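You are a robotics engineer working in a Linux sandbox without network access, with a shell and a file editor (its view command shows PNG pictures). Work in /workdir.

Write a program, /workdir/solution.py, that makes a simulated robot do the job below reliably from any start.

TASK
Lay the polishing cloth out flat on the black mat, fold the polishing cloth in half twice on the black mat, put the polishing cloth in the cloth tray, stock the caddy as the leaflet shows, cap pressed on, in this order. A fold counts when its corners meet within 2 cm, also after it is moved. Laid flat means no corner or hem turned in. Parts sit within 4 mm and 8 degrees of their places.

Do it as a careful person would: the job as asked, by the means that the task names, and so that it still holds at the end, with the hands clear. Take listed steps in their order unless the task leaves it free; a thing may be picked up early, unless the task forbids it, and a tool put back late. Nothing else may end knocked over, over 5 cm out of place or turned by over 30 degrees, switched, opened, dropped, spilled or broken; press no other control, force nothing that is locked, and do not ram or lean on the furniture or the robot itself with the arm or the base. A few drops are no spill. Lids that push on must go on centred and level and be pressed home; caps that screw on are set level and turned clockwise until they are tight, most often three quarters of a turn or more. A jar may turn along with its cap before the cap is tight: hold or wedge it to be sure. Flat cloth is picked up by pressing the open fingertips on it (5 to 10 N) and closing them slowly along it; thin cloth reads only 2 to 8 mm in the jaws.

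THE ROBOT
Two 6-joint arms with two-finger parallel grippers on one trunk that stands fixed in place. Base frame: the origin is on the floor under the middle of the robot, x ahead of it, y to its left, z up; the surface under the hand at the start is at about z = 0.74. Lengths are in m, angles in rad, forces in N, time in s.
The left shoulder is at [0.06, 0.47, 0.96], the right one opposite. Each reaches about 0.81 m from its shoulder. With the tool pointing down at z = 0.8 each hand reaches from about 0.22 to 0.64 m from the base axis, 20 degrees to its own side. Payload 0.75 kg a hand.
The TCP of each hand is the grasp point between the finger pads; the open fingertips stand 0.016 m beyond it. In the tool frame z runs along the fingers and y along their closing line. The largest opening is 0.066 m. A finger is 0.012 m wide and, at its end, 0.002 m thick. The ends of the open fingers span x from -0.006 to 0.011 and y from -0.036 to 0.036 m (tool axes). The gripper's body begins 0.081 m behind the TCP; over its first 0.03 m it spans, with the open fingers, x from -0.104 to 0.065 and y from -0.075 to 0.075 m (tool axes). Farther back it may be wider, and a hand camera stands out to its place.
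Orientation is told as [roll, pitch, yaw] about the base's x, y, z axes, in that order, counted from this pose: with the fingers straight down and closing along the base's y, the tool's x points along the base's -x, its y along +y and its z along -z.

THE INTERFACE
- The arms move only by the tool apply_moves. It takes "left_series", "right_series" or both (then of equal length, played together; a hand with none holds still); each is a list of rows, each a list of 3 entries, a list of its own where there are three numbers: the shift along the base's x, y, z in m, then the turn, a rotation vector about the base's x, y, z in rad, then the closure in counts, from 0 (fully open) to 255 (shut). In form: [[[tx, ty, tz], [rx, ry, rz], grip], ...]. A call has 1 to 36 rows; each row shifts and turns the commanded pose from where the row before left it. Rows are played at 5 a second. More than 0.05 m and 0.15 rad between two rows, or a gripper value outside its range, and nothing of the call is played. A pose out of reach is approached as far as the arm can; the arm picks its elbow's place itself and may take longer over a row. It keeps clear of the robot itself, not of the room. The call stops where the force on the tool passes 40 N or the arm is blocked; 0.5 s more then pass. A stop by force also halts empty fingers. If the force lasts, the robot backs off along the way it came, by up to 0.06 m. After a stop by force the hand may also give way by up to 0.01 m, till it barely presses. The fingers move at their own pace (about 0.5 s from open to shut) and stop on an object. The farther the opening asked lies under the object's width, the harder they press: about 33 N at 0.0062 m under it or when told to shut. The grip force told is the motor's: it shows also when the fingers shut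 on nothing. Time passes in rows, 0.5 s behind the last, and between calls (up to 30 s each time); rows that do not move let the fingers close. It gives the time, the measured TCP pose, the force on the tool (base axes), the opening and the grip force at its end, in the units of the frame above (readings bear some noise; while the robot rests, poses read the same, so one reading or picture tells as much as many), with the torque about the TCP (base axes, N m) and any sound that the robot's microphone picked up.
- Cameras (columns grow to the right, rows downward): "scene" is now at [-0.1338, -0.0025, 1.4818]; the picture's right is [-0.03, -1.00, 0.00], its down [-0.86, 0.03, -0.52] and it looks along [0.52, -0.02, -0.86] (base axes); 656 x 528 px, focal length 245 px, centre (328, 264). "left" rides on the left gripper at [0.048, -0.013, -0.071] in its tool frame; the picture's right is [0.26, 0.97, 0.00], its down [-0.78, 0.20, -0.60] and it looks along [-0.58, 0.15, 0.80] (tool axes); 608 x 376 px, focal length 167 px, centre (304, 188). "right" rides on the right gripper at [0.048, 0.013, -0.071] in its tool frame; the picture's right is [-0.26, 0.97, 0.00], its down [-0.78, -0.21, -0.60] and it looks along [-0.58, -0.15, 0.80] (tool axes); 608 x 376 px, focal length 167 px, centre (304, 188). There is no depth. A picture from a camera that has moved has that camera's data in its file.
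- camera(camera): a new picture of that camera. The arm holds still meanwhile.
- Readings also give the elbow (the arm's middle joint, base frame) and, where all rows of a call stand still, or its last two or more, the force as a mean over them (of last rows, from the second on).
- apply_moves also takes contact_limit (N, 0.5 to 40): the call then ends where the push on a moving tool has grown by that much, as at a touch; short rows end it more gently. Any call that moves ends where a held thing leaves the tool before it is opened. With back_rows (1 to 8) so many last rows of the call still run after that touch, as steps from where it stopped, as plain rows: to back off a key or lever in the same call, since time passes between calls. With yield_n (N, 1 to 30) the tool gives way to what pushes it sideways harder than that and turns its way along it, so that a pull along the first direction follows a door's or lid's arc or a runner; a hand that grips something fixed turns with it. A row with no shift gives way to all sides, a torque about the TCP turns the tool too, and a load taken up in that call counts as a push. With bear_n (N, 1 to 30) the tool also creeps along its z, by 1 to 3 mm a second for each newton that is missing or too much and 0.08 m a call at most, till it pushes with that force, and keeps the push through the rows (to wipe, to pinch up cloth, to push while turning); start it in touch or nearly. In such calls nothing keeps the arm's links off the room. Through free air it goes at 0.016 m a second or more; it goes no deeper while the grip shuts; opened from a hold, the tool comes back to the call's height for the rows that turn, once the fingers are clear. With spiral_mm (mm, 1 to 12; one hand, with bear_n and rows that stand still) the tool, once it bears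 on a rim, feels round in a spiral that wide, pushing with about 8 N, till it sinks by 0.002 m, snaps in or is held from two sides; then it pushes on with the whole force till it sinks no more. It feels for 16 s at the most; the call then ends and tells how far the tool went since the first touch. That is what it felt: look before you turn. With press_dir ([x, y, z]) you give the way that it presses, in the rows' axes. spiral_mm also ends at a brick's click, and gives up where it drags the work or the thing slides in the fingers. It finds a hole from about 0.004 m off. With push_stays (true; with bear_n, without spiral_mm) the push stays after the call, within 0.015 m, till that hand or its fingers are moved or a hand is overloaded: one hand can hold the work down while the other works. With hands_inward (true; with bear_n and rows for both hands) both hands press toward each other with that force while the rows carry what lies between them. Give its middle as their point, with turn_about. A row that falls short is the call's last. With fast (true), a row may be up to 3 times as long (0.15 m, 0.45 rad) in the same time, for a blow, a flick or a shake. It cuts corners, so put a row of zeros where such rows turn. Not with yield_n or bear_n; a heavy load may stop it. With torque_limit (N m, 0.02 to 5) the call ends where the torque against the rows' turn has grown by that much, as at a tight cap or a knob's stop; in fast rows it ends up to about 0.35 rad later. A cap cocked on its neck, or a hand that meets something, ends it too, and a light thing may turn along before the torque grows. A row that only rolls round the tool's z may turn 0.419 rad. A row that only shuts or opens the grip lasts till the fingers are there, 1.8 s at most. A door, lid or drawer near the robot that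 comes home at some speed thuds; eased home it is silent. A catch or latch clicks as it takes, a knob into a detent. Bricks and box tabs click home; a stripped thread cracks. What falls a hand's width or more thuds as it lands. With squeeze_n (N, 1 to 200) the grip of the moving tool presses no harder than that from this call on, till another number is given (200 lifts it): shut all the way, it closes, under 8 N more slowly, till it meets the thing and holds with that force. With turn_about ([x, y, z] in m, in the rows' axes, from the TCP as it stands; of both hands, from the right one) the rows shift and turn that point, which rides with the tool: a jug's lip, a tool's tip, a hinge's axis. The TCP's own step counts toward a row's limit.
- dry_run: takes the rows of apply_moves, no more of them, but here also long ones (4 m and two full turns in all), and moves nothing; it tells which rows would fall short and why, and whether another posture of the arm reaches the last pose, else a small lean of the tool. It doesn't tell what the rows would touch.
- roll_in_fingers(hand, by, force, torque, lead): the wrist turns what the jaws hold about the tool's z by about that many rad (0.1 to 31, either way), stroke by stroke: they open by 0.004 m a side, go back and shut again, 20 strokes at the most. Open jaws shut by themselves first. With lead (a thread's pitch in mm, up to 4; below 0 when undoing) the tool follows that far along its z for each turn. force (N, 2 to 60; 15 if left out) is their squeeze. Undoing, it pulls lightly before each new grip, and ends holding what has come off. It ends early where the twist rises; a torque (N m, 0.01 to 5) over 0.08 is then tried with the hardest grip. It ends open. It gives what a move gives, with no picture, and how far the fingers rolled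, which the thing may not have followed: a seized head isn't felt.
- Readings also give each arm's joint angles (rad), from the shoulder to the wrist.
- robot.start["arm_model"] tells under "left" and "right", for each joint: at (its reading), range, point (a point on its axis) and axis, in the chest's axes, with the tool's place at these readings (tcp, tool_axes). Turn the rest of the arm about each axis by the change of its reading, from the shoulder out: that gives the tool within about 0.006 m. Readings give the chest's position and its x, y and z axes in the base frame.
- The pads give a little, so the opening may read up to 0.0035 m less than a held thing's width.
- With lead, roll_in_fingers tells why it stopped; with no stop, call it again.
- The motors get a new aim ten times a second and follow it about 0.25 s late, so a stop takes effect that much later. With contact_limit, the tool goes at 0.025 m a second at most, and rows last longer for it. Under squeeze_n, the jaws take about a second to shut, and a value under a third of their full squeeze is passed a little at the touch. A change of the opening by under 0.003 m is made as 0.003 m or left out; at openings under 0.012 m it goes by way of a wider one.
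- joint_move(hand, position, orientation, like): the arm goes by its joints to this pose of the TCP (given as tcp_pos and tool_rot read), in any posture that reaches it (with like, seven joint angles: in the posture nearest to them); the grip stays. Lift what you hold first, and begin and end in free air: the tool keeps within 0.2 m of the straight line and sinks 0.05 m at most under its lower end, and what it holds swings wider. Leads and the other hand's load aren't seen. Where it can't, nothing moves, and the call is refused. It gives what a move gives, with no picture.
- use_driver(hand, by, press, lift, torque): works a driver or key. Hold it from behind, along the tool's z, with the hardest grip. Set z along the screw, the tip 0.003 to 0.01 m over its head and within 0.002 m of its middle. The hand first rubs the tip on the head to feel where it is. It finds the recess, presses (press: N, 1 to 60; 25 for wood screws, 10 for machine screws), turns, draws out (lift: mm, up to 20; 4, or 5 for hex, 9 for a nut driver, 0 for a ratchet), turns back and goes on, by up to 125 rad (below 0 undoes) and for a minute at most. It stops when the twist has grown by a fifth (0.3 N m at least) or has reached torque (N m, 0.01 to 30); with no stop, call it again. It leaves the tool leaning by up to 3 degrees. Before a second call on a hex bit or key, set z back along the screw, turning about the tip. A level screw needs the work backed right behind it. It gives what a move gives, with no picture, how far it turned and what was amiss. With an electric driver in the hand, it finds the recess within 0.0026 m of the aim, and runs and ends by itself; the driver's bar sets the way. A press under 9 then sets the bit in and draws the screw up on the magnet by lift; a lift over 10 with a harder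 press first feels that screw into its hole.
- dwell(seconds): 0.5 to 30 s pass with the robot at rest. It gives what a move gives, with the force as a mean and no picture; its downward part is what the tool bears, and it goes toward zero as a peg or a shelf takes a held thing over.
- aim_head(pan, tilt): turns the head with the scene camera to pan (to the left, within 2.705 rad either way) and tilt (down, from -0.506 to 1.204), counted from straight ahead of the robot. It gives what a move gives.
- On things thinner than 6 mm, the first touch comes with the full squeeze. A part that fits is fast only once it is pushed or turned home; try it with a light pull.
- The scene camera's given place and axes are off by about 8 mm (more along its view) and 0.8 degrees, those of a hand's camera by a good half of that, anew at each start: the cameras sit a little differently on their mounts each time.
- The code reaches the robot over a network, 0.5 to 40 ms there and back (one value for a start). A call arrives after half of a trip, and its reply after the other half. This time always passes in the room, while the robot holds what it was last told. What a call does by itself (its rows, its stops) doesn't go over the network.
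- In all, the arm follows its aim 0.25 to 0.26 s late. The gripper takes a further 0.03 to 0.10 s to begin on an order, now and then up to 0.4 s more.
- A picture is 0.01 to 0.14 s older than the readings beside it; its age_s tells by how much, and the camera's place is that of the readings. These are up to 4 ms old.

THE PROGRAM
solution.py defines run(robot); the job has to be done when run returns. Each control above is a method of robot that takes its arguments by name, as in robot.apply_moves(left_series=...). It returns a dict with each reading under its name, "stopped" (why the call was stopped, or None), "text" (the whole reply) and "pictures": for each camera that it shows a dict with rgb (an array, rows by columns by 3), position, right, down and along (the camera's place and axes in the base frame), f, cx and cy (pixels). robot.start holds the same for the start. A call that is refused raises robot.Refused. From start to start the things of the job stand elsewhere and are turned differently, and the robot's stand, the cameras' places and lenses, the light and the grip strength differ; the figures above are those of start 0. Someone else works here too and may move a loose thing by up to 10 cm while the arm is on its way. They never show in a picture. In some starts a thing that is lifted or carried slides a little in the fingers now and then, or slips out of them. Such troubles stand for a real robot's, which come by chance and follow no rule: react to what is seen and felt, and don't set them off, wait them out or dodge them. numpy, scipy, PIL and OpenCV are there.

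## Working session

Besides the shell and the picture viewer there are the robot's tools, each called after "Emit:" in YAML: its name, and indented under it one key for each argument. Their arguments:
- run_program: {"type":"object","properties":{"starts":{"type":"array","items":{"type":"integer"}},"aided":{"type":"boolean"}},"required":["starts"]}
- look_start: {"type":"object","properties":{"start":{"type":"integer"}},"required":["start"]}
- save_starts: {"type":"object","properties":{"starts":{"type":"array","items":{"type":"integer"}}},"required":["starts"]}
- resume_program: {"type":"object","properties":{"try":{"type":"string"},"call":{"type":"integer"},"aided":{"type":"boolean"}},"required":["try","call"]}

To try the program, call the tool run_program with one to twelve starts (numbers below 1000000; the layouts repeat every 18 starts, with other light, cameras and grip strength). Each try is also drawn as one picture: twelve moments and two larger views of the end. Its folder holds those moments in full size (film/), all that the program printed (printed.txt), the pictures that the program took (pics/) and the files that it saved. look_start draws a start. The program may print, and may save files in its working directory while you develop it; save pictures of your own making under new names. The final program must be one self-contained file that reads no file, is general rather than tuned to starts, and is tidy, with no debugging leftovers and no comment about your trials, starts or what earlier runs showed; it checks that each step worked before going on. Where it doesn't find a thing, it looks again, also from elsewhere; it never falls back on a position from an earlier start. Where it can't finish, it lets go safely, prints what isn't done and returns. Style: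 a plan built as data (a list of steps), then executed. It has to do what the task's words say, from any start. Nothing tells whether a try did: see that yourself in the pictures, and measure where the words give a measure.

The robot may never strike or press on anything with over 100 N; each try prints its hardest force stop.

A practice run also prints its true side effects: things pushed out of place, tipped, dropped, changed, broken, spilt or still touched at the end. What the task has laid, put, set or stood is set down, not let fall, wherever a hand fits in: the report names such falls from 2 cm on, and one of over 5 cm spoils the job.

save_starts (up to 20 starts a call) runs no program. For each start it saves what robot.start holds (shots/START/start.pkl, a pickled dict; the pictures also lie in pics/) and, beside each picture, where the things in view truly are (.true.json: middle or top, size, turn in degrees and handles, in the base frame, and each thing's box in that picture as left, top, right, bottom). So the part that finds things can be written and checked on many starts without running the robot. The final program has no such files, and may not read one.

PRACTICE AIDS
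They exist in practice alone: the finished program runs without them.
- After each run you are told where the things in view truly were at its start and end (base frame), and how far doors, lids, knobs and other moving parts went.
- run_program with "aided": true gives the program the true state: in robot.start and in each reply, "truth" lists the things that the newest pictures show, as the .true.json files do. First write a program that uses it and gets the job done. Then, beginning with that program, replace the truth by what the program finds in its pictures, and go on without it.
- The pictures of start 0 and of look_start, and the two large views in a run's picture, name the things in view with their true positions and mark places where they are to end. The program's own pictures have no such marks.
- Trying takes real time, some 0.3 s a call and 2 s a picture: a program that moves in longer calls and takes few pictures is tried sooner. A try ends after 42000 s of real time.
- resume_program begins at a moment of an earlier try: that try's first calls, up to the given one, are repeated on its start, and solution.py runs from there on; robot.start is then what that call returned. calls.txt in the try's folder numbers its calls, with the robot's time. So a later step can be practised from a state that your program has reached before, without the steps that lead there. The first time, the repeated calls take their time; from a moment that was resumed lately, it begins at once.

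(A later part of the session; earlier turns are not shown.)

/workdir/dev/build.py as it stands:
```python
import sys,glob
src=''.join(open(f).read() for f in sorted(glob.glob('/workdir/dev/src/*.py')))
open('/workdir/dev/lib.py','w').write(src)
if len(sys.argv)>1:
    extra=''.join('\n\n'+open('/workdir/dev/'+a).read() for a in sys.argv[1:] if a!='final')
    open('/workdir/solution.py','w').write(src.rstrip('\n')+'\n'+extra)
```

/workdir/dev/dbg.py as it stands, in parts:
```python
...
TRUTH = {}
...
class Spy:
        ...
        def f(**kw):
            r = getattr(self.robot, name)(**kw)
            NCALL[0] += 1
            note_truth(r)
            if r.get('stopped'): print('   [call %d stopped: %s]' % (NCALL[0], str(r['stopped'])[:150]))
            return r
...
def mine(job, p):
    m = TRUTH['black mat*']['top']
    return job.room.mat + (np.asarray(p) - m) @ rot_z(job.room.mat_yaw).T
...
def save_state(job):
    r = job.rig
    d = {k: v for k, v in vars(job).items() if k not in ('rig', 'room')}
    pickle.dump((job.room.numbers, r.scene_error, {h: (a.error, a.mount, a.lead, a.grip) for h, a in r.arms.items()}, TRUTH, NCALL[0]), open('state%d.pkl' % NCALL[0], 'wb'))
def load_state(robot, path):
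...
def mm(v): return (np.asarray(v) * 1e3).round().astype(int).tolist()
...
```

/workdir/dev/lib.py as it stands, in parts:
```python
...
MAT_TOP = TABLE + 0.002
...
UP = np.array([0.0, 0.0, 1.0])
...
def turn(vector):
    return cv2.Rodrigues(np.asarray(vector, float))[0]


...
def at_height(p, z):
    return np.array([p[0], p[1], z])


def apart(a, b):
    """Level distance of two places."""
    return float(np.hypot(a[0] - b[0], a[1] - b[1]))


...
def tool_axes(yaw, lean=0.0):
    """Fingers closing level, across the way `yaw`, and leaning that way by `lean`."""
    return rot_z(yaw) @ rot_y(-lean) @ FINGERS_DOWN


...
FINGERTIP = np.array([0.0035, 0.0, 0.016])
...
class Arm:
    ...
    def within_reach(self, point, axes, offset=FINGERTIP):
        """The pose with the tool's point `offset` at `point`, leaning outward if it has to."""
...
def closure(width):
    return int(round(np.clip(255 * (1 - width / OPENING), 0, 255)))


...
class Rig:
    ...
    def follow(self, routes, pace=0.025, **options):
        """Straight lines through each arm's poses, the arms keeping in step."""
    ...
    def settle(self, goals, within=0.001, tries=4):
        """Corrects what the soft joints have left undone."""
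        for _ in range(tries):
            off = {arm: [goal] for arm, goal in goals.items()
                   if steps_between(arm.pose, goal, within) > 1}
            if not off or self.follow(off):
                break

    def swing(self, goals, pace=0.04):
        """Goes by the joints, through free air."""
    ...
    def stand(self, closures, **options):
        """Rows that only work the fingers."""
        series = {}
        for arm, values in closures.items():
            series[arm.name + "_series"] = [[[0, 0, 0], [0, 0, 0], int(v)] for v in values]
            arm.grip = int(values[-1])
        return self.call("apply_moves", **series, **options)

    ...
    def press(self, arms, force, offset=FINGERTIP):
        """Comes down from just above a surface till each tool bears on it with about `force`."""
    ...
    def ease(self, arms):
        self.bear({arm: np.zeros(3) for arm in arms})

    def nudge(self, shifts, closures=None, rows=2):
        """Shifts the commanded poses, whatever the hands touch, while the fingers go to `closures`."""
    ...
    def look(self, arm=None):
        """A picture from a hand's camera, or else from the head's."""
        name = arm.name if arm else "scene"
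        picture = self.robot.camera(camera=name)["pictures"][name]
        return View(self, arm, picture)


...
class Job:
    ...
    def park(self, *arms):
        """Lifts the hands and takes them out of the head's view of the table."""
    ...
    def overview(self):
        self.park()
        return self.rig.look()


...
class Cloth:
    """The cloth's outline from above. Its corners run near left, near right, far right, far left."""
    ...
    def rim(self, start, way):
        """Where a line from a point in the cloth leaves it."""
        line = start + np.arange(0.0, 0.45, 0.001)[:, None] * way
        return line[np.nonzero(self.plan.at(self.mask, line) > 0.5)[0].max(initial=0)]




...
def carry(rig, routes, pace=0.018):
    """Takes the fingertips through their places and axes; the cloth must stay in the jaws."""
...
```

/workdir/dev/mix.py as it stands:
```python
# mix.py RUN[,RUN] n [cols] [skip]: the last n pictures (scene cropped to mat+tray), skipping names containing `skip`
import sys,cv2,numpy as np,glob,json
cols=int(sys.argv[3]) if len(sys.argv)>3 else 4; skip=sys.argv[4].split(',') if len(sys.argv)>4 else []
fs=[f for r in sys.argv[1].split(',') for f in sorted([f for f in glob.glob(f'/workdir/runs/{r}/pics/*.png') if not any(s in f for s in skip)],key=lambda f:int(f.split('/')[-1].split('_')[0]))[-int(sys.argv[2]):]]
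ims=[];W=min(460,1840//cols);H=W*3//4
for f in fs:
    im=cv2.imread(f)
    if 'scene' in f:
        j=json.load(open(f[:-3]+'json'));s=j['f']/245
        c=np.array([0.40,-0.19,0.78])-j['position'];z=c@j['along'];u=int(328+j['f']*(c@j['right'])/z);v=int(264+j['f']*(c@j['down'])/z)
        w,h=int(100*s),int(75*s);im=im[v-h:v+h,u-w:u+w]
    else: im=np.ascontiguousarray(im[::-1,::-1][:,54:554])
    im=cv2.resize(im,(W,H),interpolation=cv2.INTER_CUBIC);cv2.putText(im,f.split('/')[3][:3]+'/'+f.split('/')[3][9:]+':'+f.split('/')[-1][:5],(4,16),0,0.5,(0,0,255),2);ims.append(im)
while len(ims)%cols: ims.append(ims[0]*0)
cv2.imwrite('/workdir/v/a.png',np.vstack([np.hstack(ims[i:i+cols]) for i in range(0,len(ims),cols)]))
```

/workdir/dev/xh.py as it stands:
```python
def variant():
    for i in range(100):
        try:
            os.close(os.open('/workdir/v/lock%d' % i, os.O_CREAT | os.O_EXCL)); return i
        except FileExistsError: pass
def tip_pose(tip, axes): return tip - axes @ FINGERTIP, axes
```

View /workdir/v/a.png

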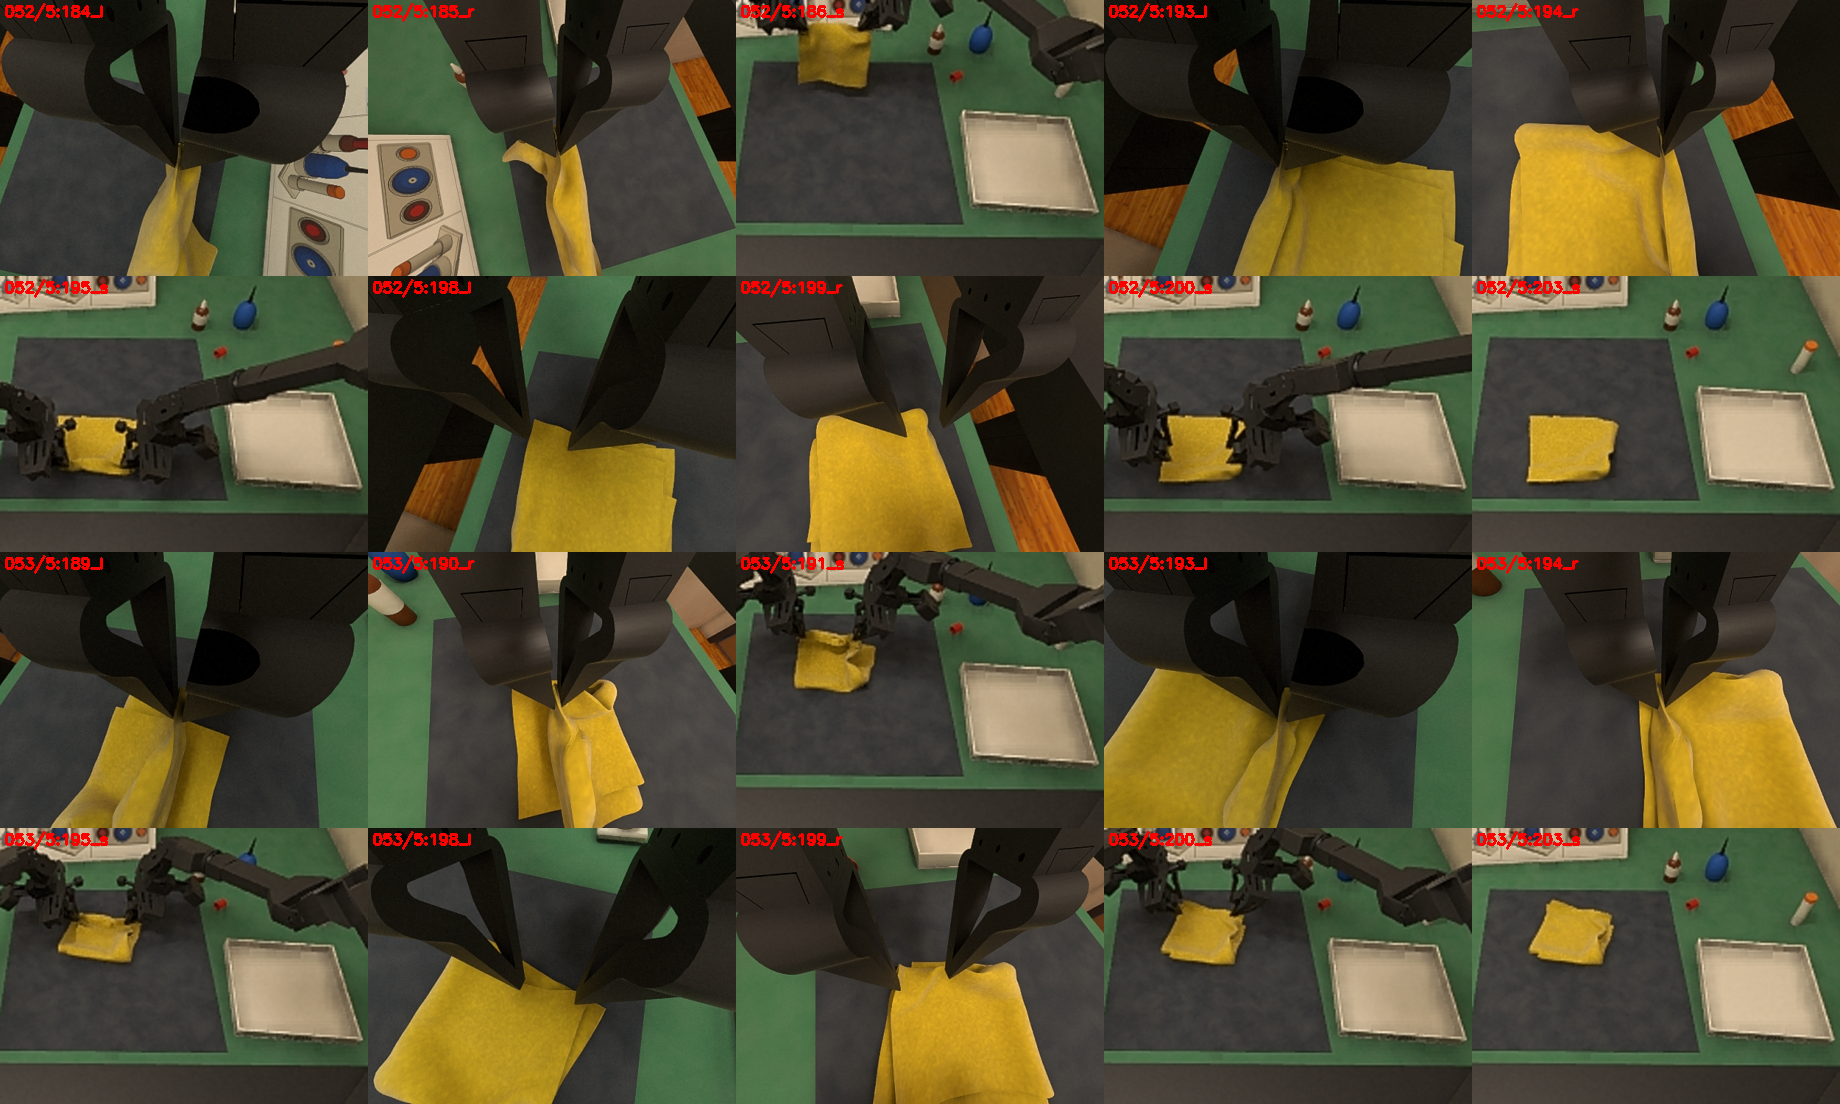

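```bash
cd /workdir
python3 - <<'E'
import cv2,numpy as np,glob
fs=sorted(glob.glob('runs/053_start5/pics/*left.png'),key=lambda f:int(f.split('/')[-1].split('_')[0]))[-4:]
a=[cv2.resize(np.ascontiguousarray(cv2.imread(f)[::-1,::-1][130:376,150:480]),None,fx=2.2,fy=2.2,interpolation=cv2.INTER_CUBIC) for f in fs]
cv2.imwrite('v/a.png',np.vstack([np.hstack(a[:2]),np.hstack(a[2:])]))
E
```

```text
(no output)
```

View /workdir/v/a.png

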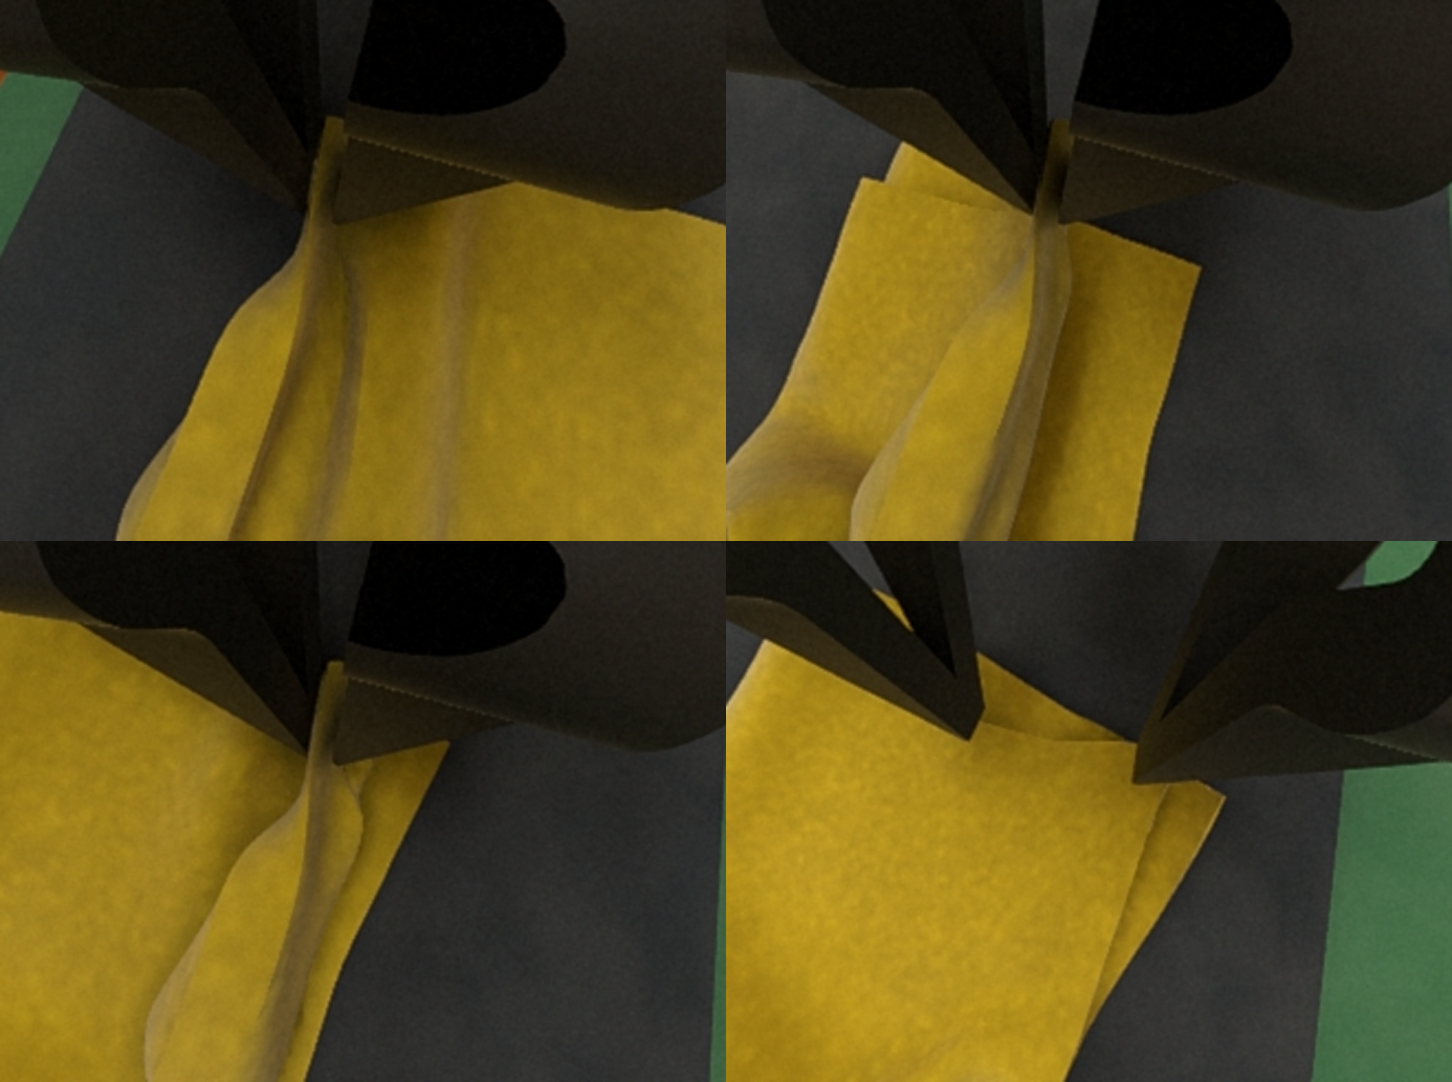

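```bash
cd /workdir; cat > dev/x28.py <<'E'
def report(job, cl, on_mat): pass
def truth(job): return mine(job, TRUTH['polishing cloth']['own_corners'])
X, Y = np.eye(3)[:2]
def spy(job):
    rig = job.rig; L = rig.left
    rig.swing({L: (np.array([.325, .125, .80]), tool_axes(-np.pi / 2, .6))}); rig.look(L)
    job.overview(); print(mm(truth(job)), TRUTH['polishing cloth']['top_z'])
def main(robot):
    V = variant()
    job = load_state(robot, '/workdir/runs/032_start5/state124.pkl'); rig = job.rig; L, R = rig.left, rig.right
    cl = Cloth(job.overview(), job.room); spy(job)
    ax = {L: tool_axes(-np.pi / 2, .45), R: tool_axes(np.pi / 2, .45)}
    ax = {L: tool_axes(np.pi / 2, -.45), R: tool_axes(-np.pi / 2, -.45)}
    for a in ax: a.grip = closure(.004)
    y0 = cl.centre[1]; first = True
    for ys in ((.09, -.0), (.045, -.045), (.0, -.09)):
        p = {a: at_height(cl.rim(at_height([cl.centre[0], y0 + y], MAT_TOP), -X), MAT_TOP) + .012 * X for a, y in zip((L, R), ys)}
        pose = lambda a, d: (p[a] + d - ax[a] @ FINGERTIP, ax[a])
        if first: rig.swing({a: pose(a, .05 * UP + a.side * .03 * Y) for a in p}); first = False
        rig.follow({a: [pose(a, .025 * UP + .006 * X), pose(a, .008 * UP - .004 * X)] for a in p}, .01)
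        rig.press(p, 5.0); rig.nudge({a: -.006 * X for a in p}); rig.ease(p)
        rig.follow({a: [pose(a, .03 * UP - .006 * X)] for a in p}); rig.look(); print(TRUTH['polishing cloth']['top_z'])
    job.park(); spy(job); save_state(job)
E
rm -f v/lock*; python3 dev/build.py dbg.py xh.py x28.py
```

```text
(no output)
```

Emit:
resume_program:
  try: "032_start5"
  call: 124
  aided: true

```text
start 5: the program ran to its end; ended at 239 s after 40 calls; force stops 0; side effects: none; picture: runs/054_start5/film.png
truly, at the start (base frame, m): polishing cloth middle [0.409, 0.319, 0.741], its own corners [[0.254, 0.477, 0.741], [0.251, 0.175, 0.741], [0.555, 0.167, 0.742], [0.558, 0.467, 0.741]], 100% lying open; black mat top [0.455, -0.05, 0.742], turned -90.0 degrees; cloth tray top [0.38, -0.397, 0.744], turned -94.0 degrees; cleaning caddy middle [0.594, 0.324, 0.756], turned 98.0 degrees; dropper bottle middle [0.705, -0.269, 0.78], turned 14.0 degrees; dust blower middle [0.714, -0.375, 0.797], turned 174.0 degrees; swab tube middle [0.567, -0.531, 0.78], turned 108.0 degrees; dropper cap middle [0.612, -0.306, 0.75], turned 33.0 degrees; cloth tray middle [0.38, -0.397, 0.752], turned -94.0 degrees
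truly, at the end (base frame, m): polishing cloth middle [0.343, -0.045, 0.744], its own corners [[0.427, 0.106, 0.743], [0.401, -0.197, 0.743], [0.401, -0.2, 0.747], [0.425, 0.1, 0.745]], 52% lying open; black mat top [0.455, -0.05, 0.742], turned -90.0 degrees; cloth tray top [0.38, -0.397, 0.744], turned -94.0 degrees; cleaning caddy middle [0.594, 0.324, 0.756], turned 98.0 degrees; dropper bottle middle [0.705, -0.269, 0.78], turned 14.0 degrees; dust blower middle [0.714, -0.375, 0.797], turned 174.0 degrees; swab tube middle [0.567, -0.531, 0.78], turned 108.0 degrees; dropper cap middle [0.612, -0.306, 0.75], turned 33.0 degrees; cloth tray middle [0.38, -0.397, 0.752], turned -94.0 degrees
[[430, 114, 743], [431, -189, 743], [431, -193, 747], [431, 109, 744]] 0.757
0.758
0.758
0.758
[[427, 109, 743], [402, -194, 743], [402, -197, 747], [425, 103, 745]] 0.758
```

```bash
cd /workdir; python3 dev/mix.py 054_start5 7 4
```

```text
(no output)
```

View /workdir/v/a.png

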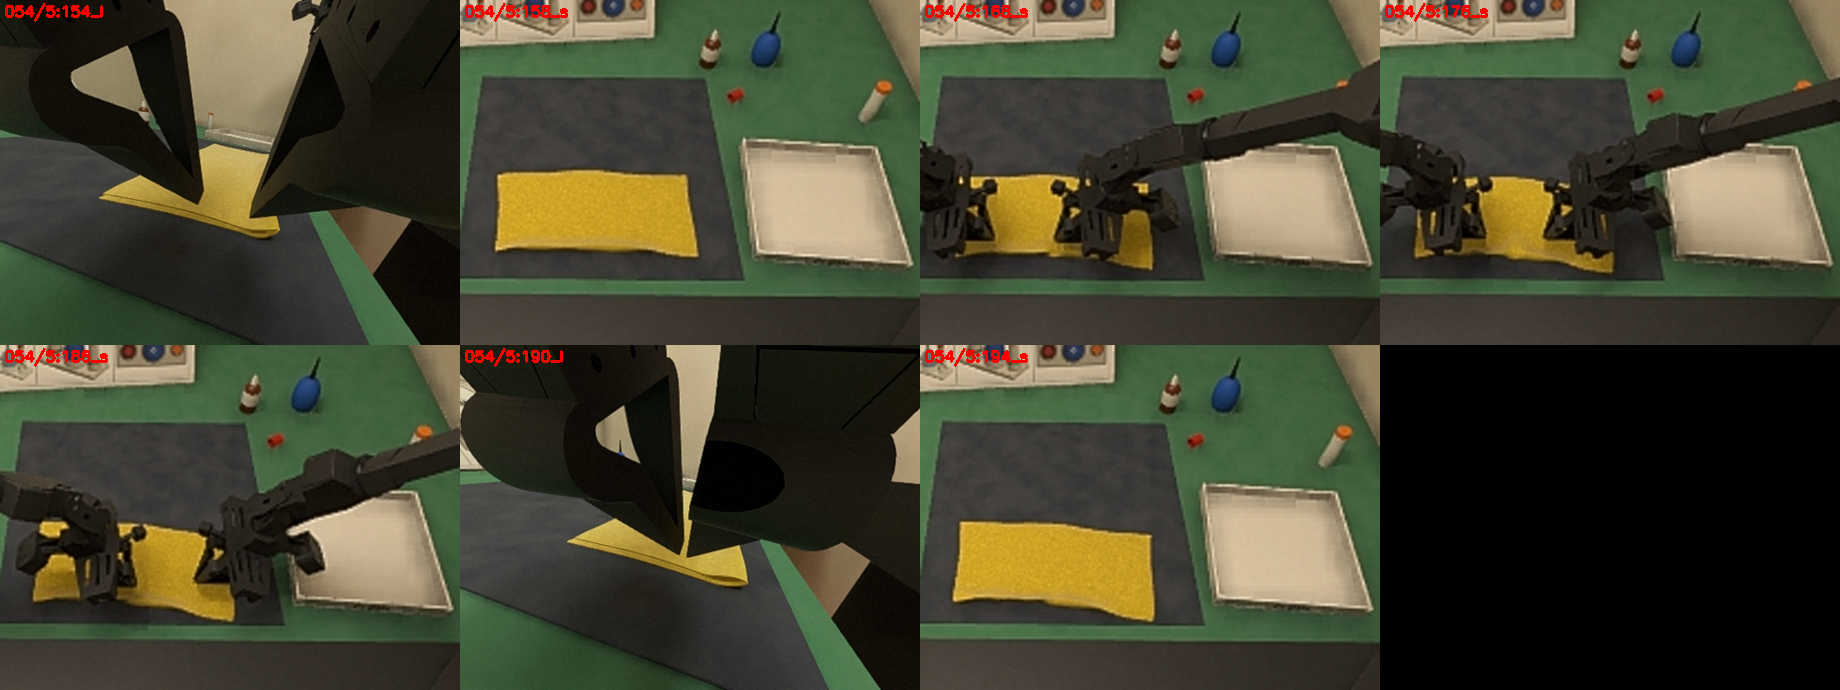

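```bash
cd /workdir
cat > dev/x29.py <<'E'
def report(job, cl, on_mat): pass
def truth(job): return mine(job, TRUTH['polishing cloth']['own_corners'])
def trace(job, tag, hands=False):
    r = job.rig
    if hands: r.look(r.left); r.look(r.right)
    else: r.look()
    c = truth(job)
    print(tag, [mm(p - [0, 0, MAT_TOP]) for p in c], 'tip', mm(r.left.tip - [0, 0, MAT_TOP]), 'worst', mm(max(np.linalg.norm(a - b) for a in c for b in c)))
X, Y = np.eye(3)[:2]
def plough(job, hems, axes, out, inner, outer, force, drop):
    rig = job.rig; opening = inner + outer
    ax = {a: turn(np.cross(UP, out) * np.arcsin(drop / opening)) @ axes[a] for a in hems}
    p = {a: at_height(h + (outer - inner) / 2 * out, MAT_TOP + .0025) for a, h in hems.items()}
    pose = lambda a, z: (p[a] + z * UP - ax[a] @ FINGERTIP, ax[a])
    for a in hems: a.grip = closure(opening)
    rig.swing({a: (pose(a, .06)[0] + a.side * .03 * Y, ax[a]) for a in hems})
    low = {a: pose(a, .007) for a in hems}
    rig.follow({a: [pose(a, .03), low[a]] for a in hems}, .018); rig.settle(low, .001, 3)
    rig.press(low, force); t0 = {a: a.tip for a in hems}
    rig.nudge({a: -out * (opening / 2 + .003) + a.side * .005 * Y for a in hems}, 255, rows=15)
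    rig.stand({a: [255] * 2 for a in hems}); rig.ease(low)
    print(*[(mm(t0[a] - p[a]), mm(a.tip - t0[a]), 'w%.1f' % (a.width * 1e3)) for a in hems])
def side(job):
    rig = job.rig; L = rig.left; c = truth(job).mean(0)
    rig.swing({L: L.within_reach(at_height(c + [-.03, .045, 0], .79), tool_axes(-1.2, .6))}); rig.look(L); job.park()
def main(robot):
    V = variant()
    job = load_state(robot, '/workdir/runs/050_start5/state138.pkl'); rig = job.rig; L, R = rig.left, rig.right
    cl = Cloth(job.overview(), job.room); c0 = truth(job); nl, nr, fr, fl = cl.corners
    ax = {L: tool_axes(np.pi / 2, -.33), R: tool_axes(-np.pi / 2, -.33)}
    def go(points, pace): carry(rig, {a: [(p + spokes[a], ax[a]) for p in points] for a in (L, R)}, pace)
    hems = {L: cl.rim(nl + [.04, -.018, 0], -X), R: cl.rim(nr + [.04, .018, 0], -X)}
    plough(job, hems, ax, -X, .040, .008, 10, .002); trace(job, 'picked', True)
    off = truth(job)[[0, 3]].mean(0) - L.tip
    middle = (L.tip + R.tip) / 2; spokes = {a: a.side * Y * (apart(L.tip, R.tip) / 2 + .002) for a in (L, R)}; print('span', mm(2 * spokes[L]))
    P = lambda x, z, y=middle[1]: np.array([x, y, MAT_TOP + z / 1e3])
    y1 = c0[[1, 2], 1].mean() - off[1] - spokes[L][1]; y = lambda s: middle[1] + s * (y1 - middle[1])
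    go([P(.335, 55), P(.38, 110, y(.25)), P(.43, 120, y(.5)), P(.48, 85, y(.8))], .015); trace(job, 'over', True)
    e2 = truth(job)[[1, 2]].mean(0)
    goals = {a: a.within_reach(P(e2[0] - .052, 16, e2[1] - off[1] - spokes[L][1]) + spokes[a], ax[a]) for a in (L, R)}
    rig.follow({a: [g] for a, g in goals.items()}, .012); rig.settle(goals, .0015, 2); trace(job, 'down', True)
    if V == 0:
        rig.press(goals, 3.0); rig.nudge({a: .030 * X for a in (L, R)}, closure(.06), rows=10); rig.ease(goals)
    else:
        rig.nudge({a: .02 * X for a in (L, R)}, 0, rows=10)
    trace(job, 'open', True)
    rig.follow({a: [a.within_reach(a.tip + .05 * UP, a.pose[1])] for a in (L, R)})
    job.park(); trace(job, 'free'); print(TRUTH['polishing cloth']['top_z']); save_state(job); side(job)
E
rm -f v/lock*; python3 dev/build.py dbg.py xh.py x29.py
```

```text
(no output)
```

Emit:
resume_program:
  try: "050_start5"
  call: 138
  aided: true

```text
start 5: the program ran to its end; ended at 248 s after 39 calls; force stops 0; side effects: none; picture: runs/055_start5/film.png
truly, at the start (base frame, m): polishing cloth middle [0.409, 0.319, 0.741], its own corners [[0.254, 0.477, 0.741], [0.251, 0.175, 0.741], [0.555, 0.167, 0.742], [0.558, 0.467, 0.741]], 100% lying open; black mat top [0.455, -0.05, 0.742], turned -90.0 degrees; cloth tray top [0.38, -0.397, 0.744], turned -94.0 degrees; cleaning caddy middle [0.594, 0.324, 0.756], turned 98.0 degrees; dropper bottle middle [0.705, -0.269, 0.78], turned 14.0 degrees; dust blower middle [0.714, -0.375, 0.797], turned 174.0 degrees; swab tube middle [0.567, -0.531, 0.78], turned 108.0 degrees; dropper cap middle [0.612, -0.306, 0.75], turned 33.0 degrees; cloth tray middle [0.38, -0.397, 0.752], turned -94.0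 degrees
truly, at the end (base frame, m): polishing cloth middle [0.497, -0.029, 0.747], its own corners [[0.529, 0.049, 0.764], [0.566, 0.052, 0.743], [0.569, 0.054, 0.746], [0.544, 0.048, 0.759]], 28% lying open; black mat top [0.455, -0.05, 0.742], turned -90.0 degrees; cloth tray top [0.38, -0.397, 0.744], turned -94.0 degrees; cleaning caddy middle [0.594, 0.324, 0.756], turned 98.0 degrees; dropper bottle middle [0.705, -0.269, 0.78], turned 14.0 degrees; dust blower middle [0.714, -0.375, 0.797], turned 174.0 degrees; swab tube middle [0.567, -0.531, 0.78], turned 108.0 degrees; dropper cap middle [0.612, -0.306, 0.75], turned 33.0 degrees; cloth tray middle [0.38, -0.397, 0.752], turned -94.0 degrees
([-5, 4, 2], [19, 0, 2], 'w7.0') ([-4, -3, 2], [23, -1, 2], 'w4.6')
picked [[313, 64, 1], [575, 39, 1], [578, 40, 5], [312, 64, 7]] tip [315, 47, 7] worst 267
span [0, 117, 0]
over [[476, 45, 76], [574, 40, 1], [578, 41, 4], [475, 45, 83]] tip [478, 28, 84] worst 130
down [[521, 39, 7], [573, 43, 1], [576, 44, 4], [520, 39, 12]] tip [524, 22, 13] worst 57
open [[529, 53, 22], [566, 56, 1], [569, 58, 4], [544, 52, 17]] tip [546, 32, 17] worst 44
free [[529, 53, 22], [566, 56, 1], [569, 58, 4], [544, 52, 17]] tip [199, 440, 297] worst 44
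0.764
```

Emit:
resume_program:
  try: "050_start5"
  call: 138
  aided: true

```text
start 5: the program ran to its end; ended at 245 s after 36 calls; force stops 0; side effects: none; picture: runs/056_start5/film.png
truly, at the start (base frame, m): polishing cloth middle [0.409, 0.319, 0.741], its own corners [[0.254, 0.477, 0.741], [0.251, 0.175, 0.741], [0.555, 0.167, 0.742], [0.558, 0.467, 0.741]], 100% lying open; black mat top [0.455, -0.05, 0.742], turned -90.0 degrees; cloth tray top [0.38, -0.397, 0.744], turned -94.0 degrees; cleaning caddy middle [0.594, 0.324, 0.756], turned 98.0 degrees; dropper bottle middle [0.705, -0.269, 0.78], turned 14.0 degrees; dust blower middle [0.714, -0.375, 0.797], turned 174.0 degrees; swab tube middle [0.567, -0.531, 0.78], turned 108.0 degrees; dropper cap middle [0.612, -0.306, 0.75], turned 33.0 degrees; cloth tray middle [0.38, -0.397, 0.752], turned -94.0 degrees
truly, at the end (base frame, m): polishing cloth middle [0.502, -0.045, 0.749], its own corners [[0.57, 0.005, 0.757], [0.573, 0.027, 0.743], [0.577, 0.028, 0.747], [0.579, 0.008, 0.759]], 25% lying open; black mat top [0.455, -0.05, 0.742], turned -90.0 degrees; cloth tray top [0.38, -0.397, 0.744], turned -94.0 degrees; cleaning caddy middle [0.594, 0.324, 0.756], turned 98.0 degrees; dropper bottle middle [0.705, -0.269, 0.78], turned 14.0 degrees; dust blower middle [0.714, -0.375, 0.797], turned 174.0 degrees; swab tube middle [0.567, -0.531, 0.78], turned 108.0 degrees; dropper cap middle [0.612, -0.306, 0.75], turned 33.0 degrees; cloth tray middle [0.38, -0.397, 0.752], turned -94.0 degrees
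([-1, 2, 2], [25, -2, 5], 'w6.2') ([-4, -4, 2], [29, 1, 5], 'w4.6')
picked [[323, 58, 6], [571, 33, 1], [574, 33, 5], [322, 58, 12]] tip [325, 43, 10] worst 253
span [0, 113, 0]
over [[477, 44, 78], [569, 35, 1], [572, 37, 5], [476, 45, 85]] tip [478, 29, 83] worst 126
down [[516, 35, 11], [570, 35, 1], [573, 36, 5], [516, 36, 18]] tip [519, 20, 16] worst 58
open [[550, 24, 30], [572, 35, 1], [576, 36, 5], [552, 27, 31]] tip [535, 26, 19] worst 38
free [[570, 9, 15], [573, 31, 1], [577, 32, 5], [579, 12, 17]] tip [199, 439, 296] worst 26
0.778
```

```bash
cd /workdir; python3 dev/mix.py 055_start5,056_start5 10 5
```

```text
(no output)
```

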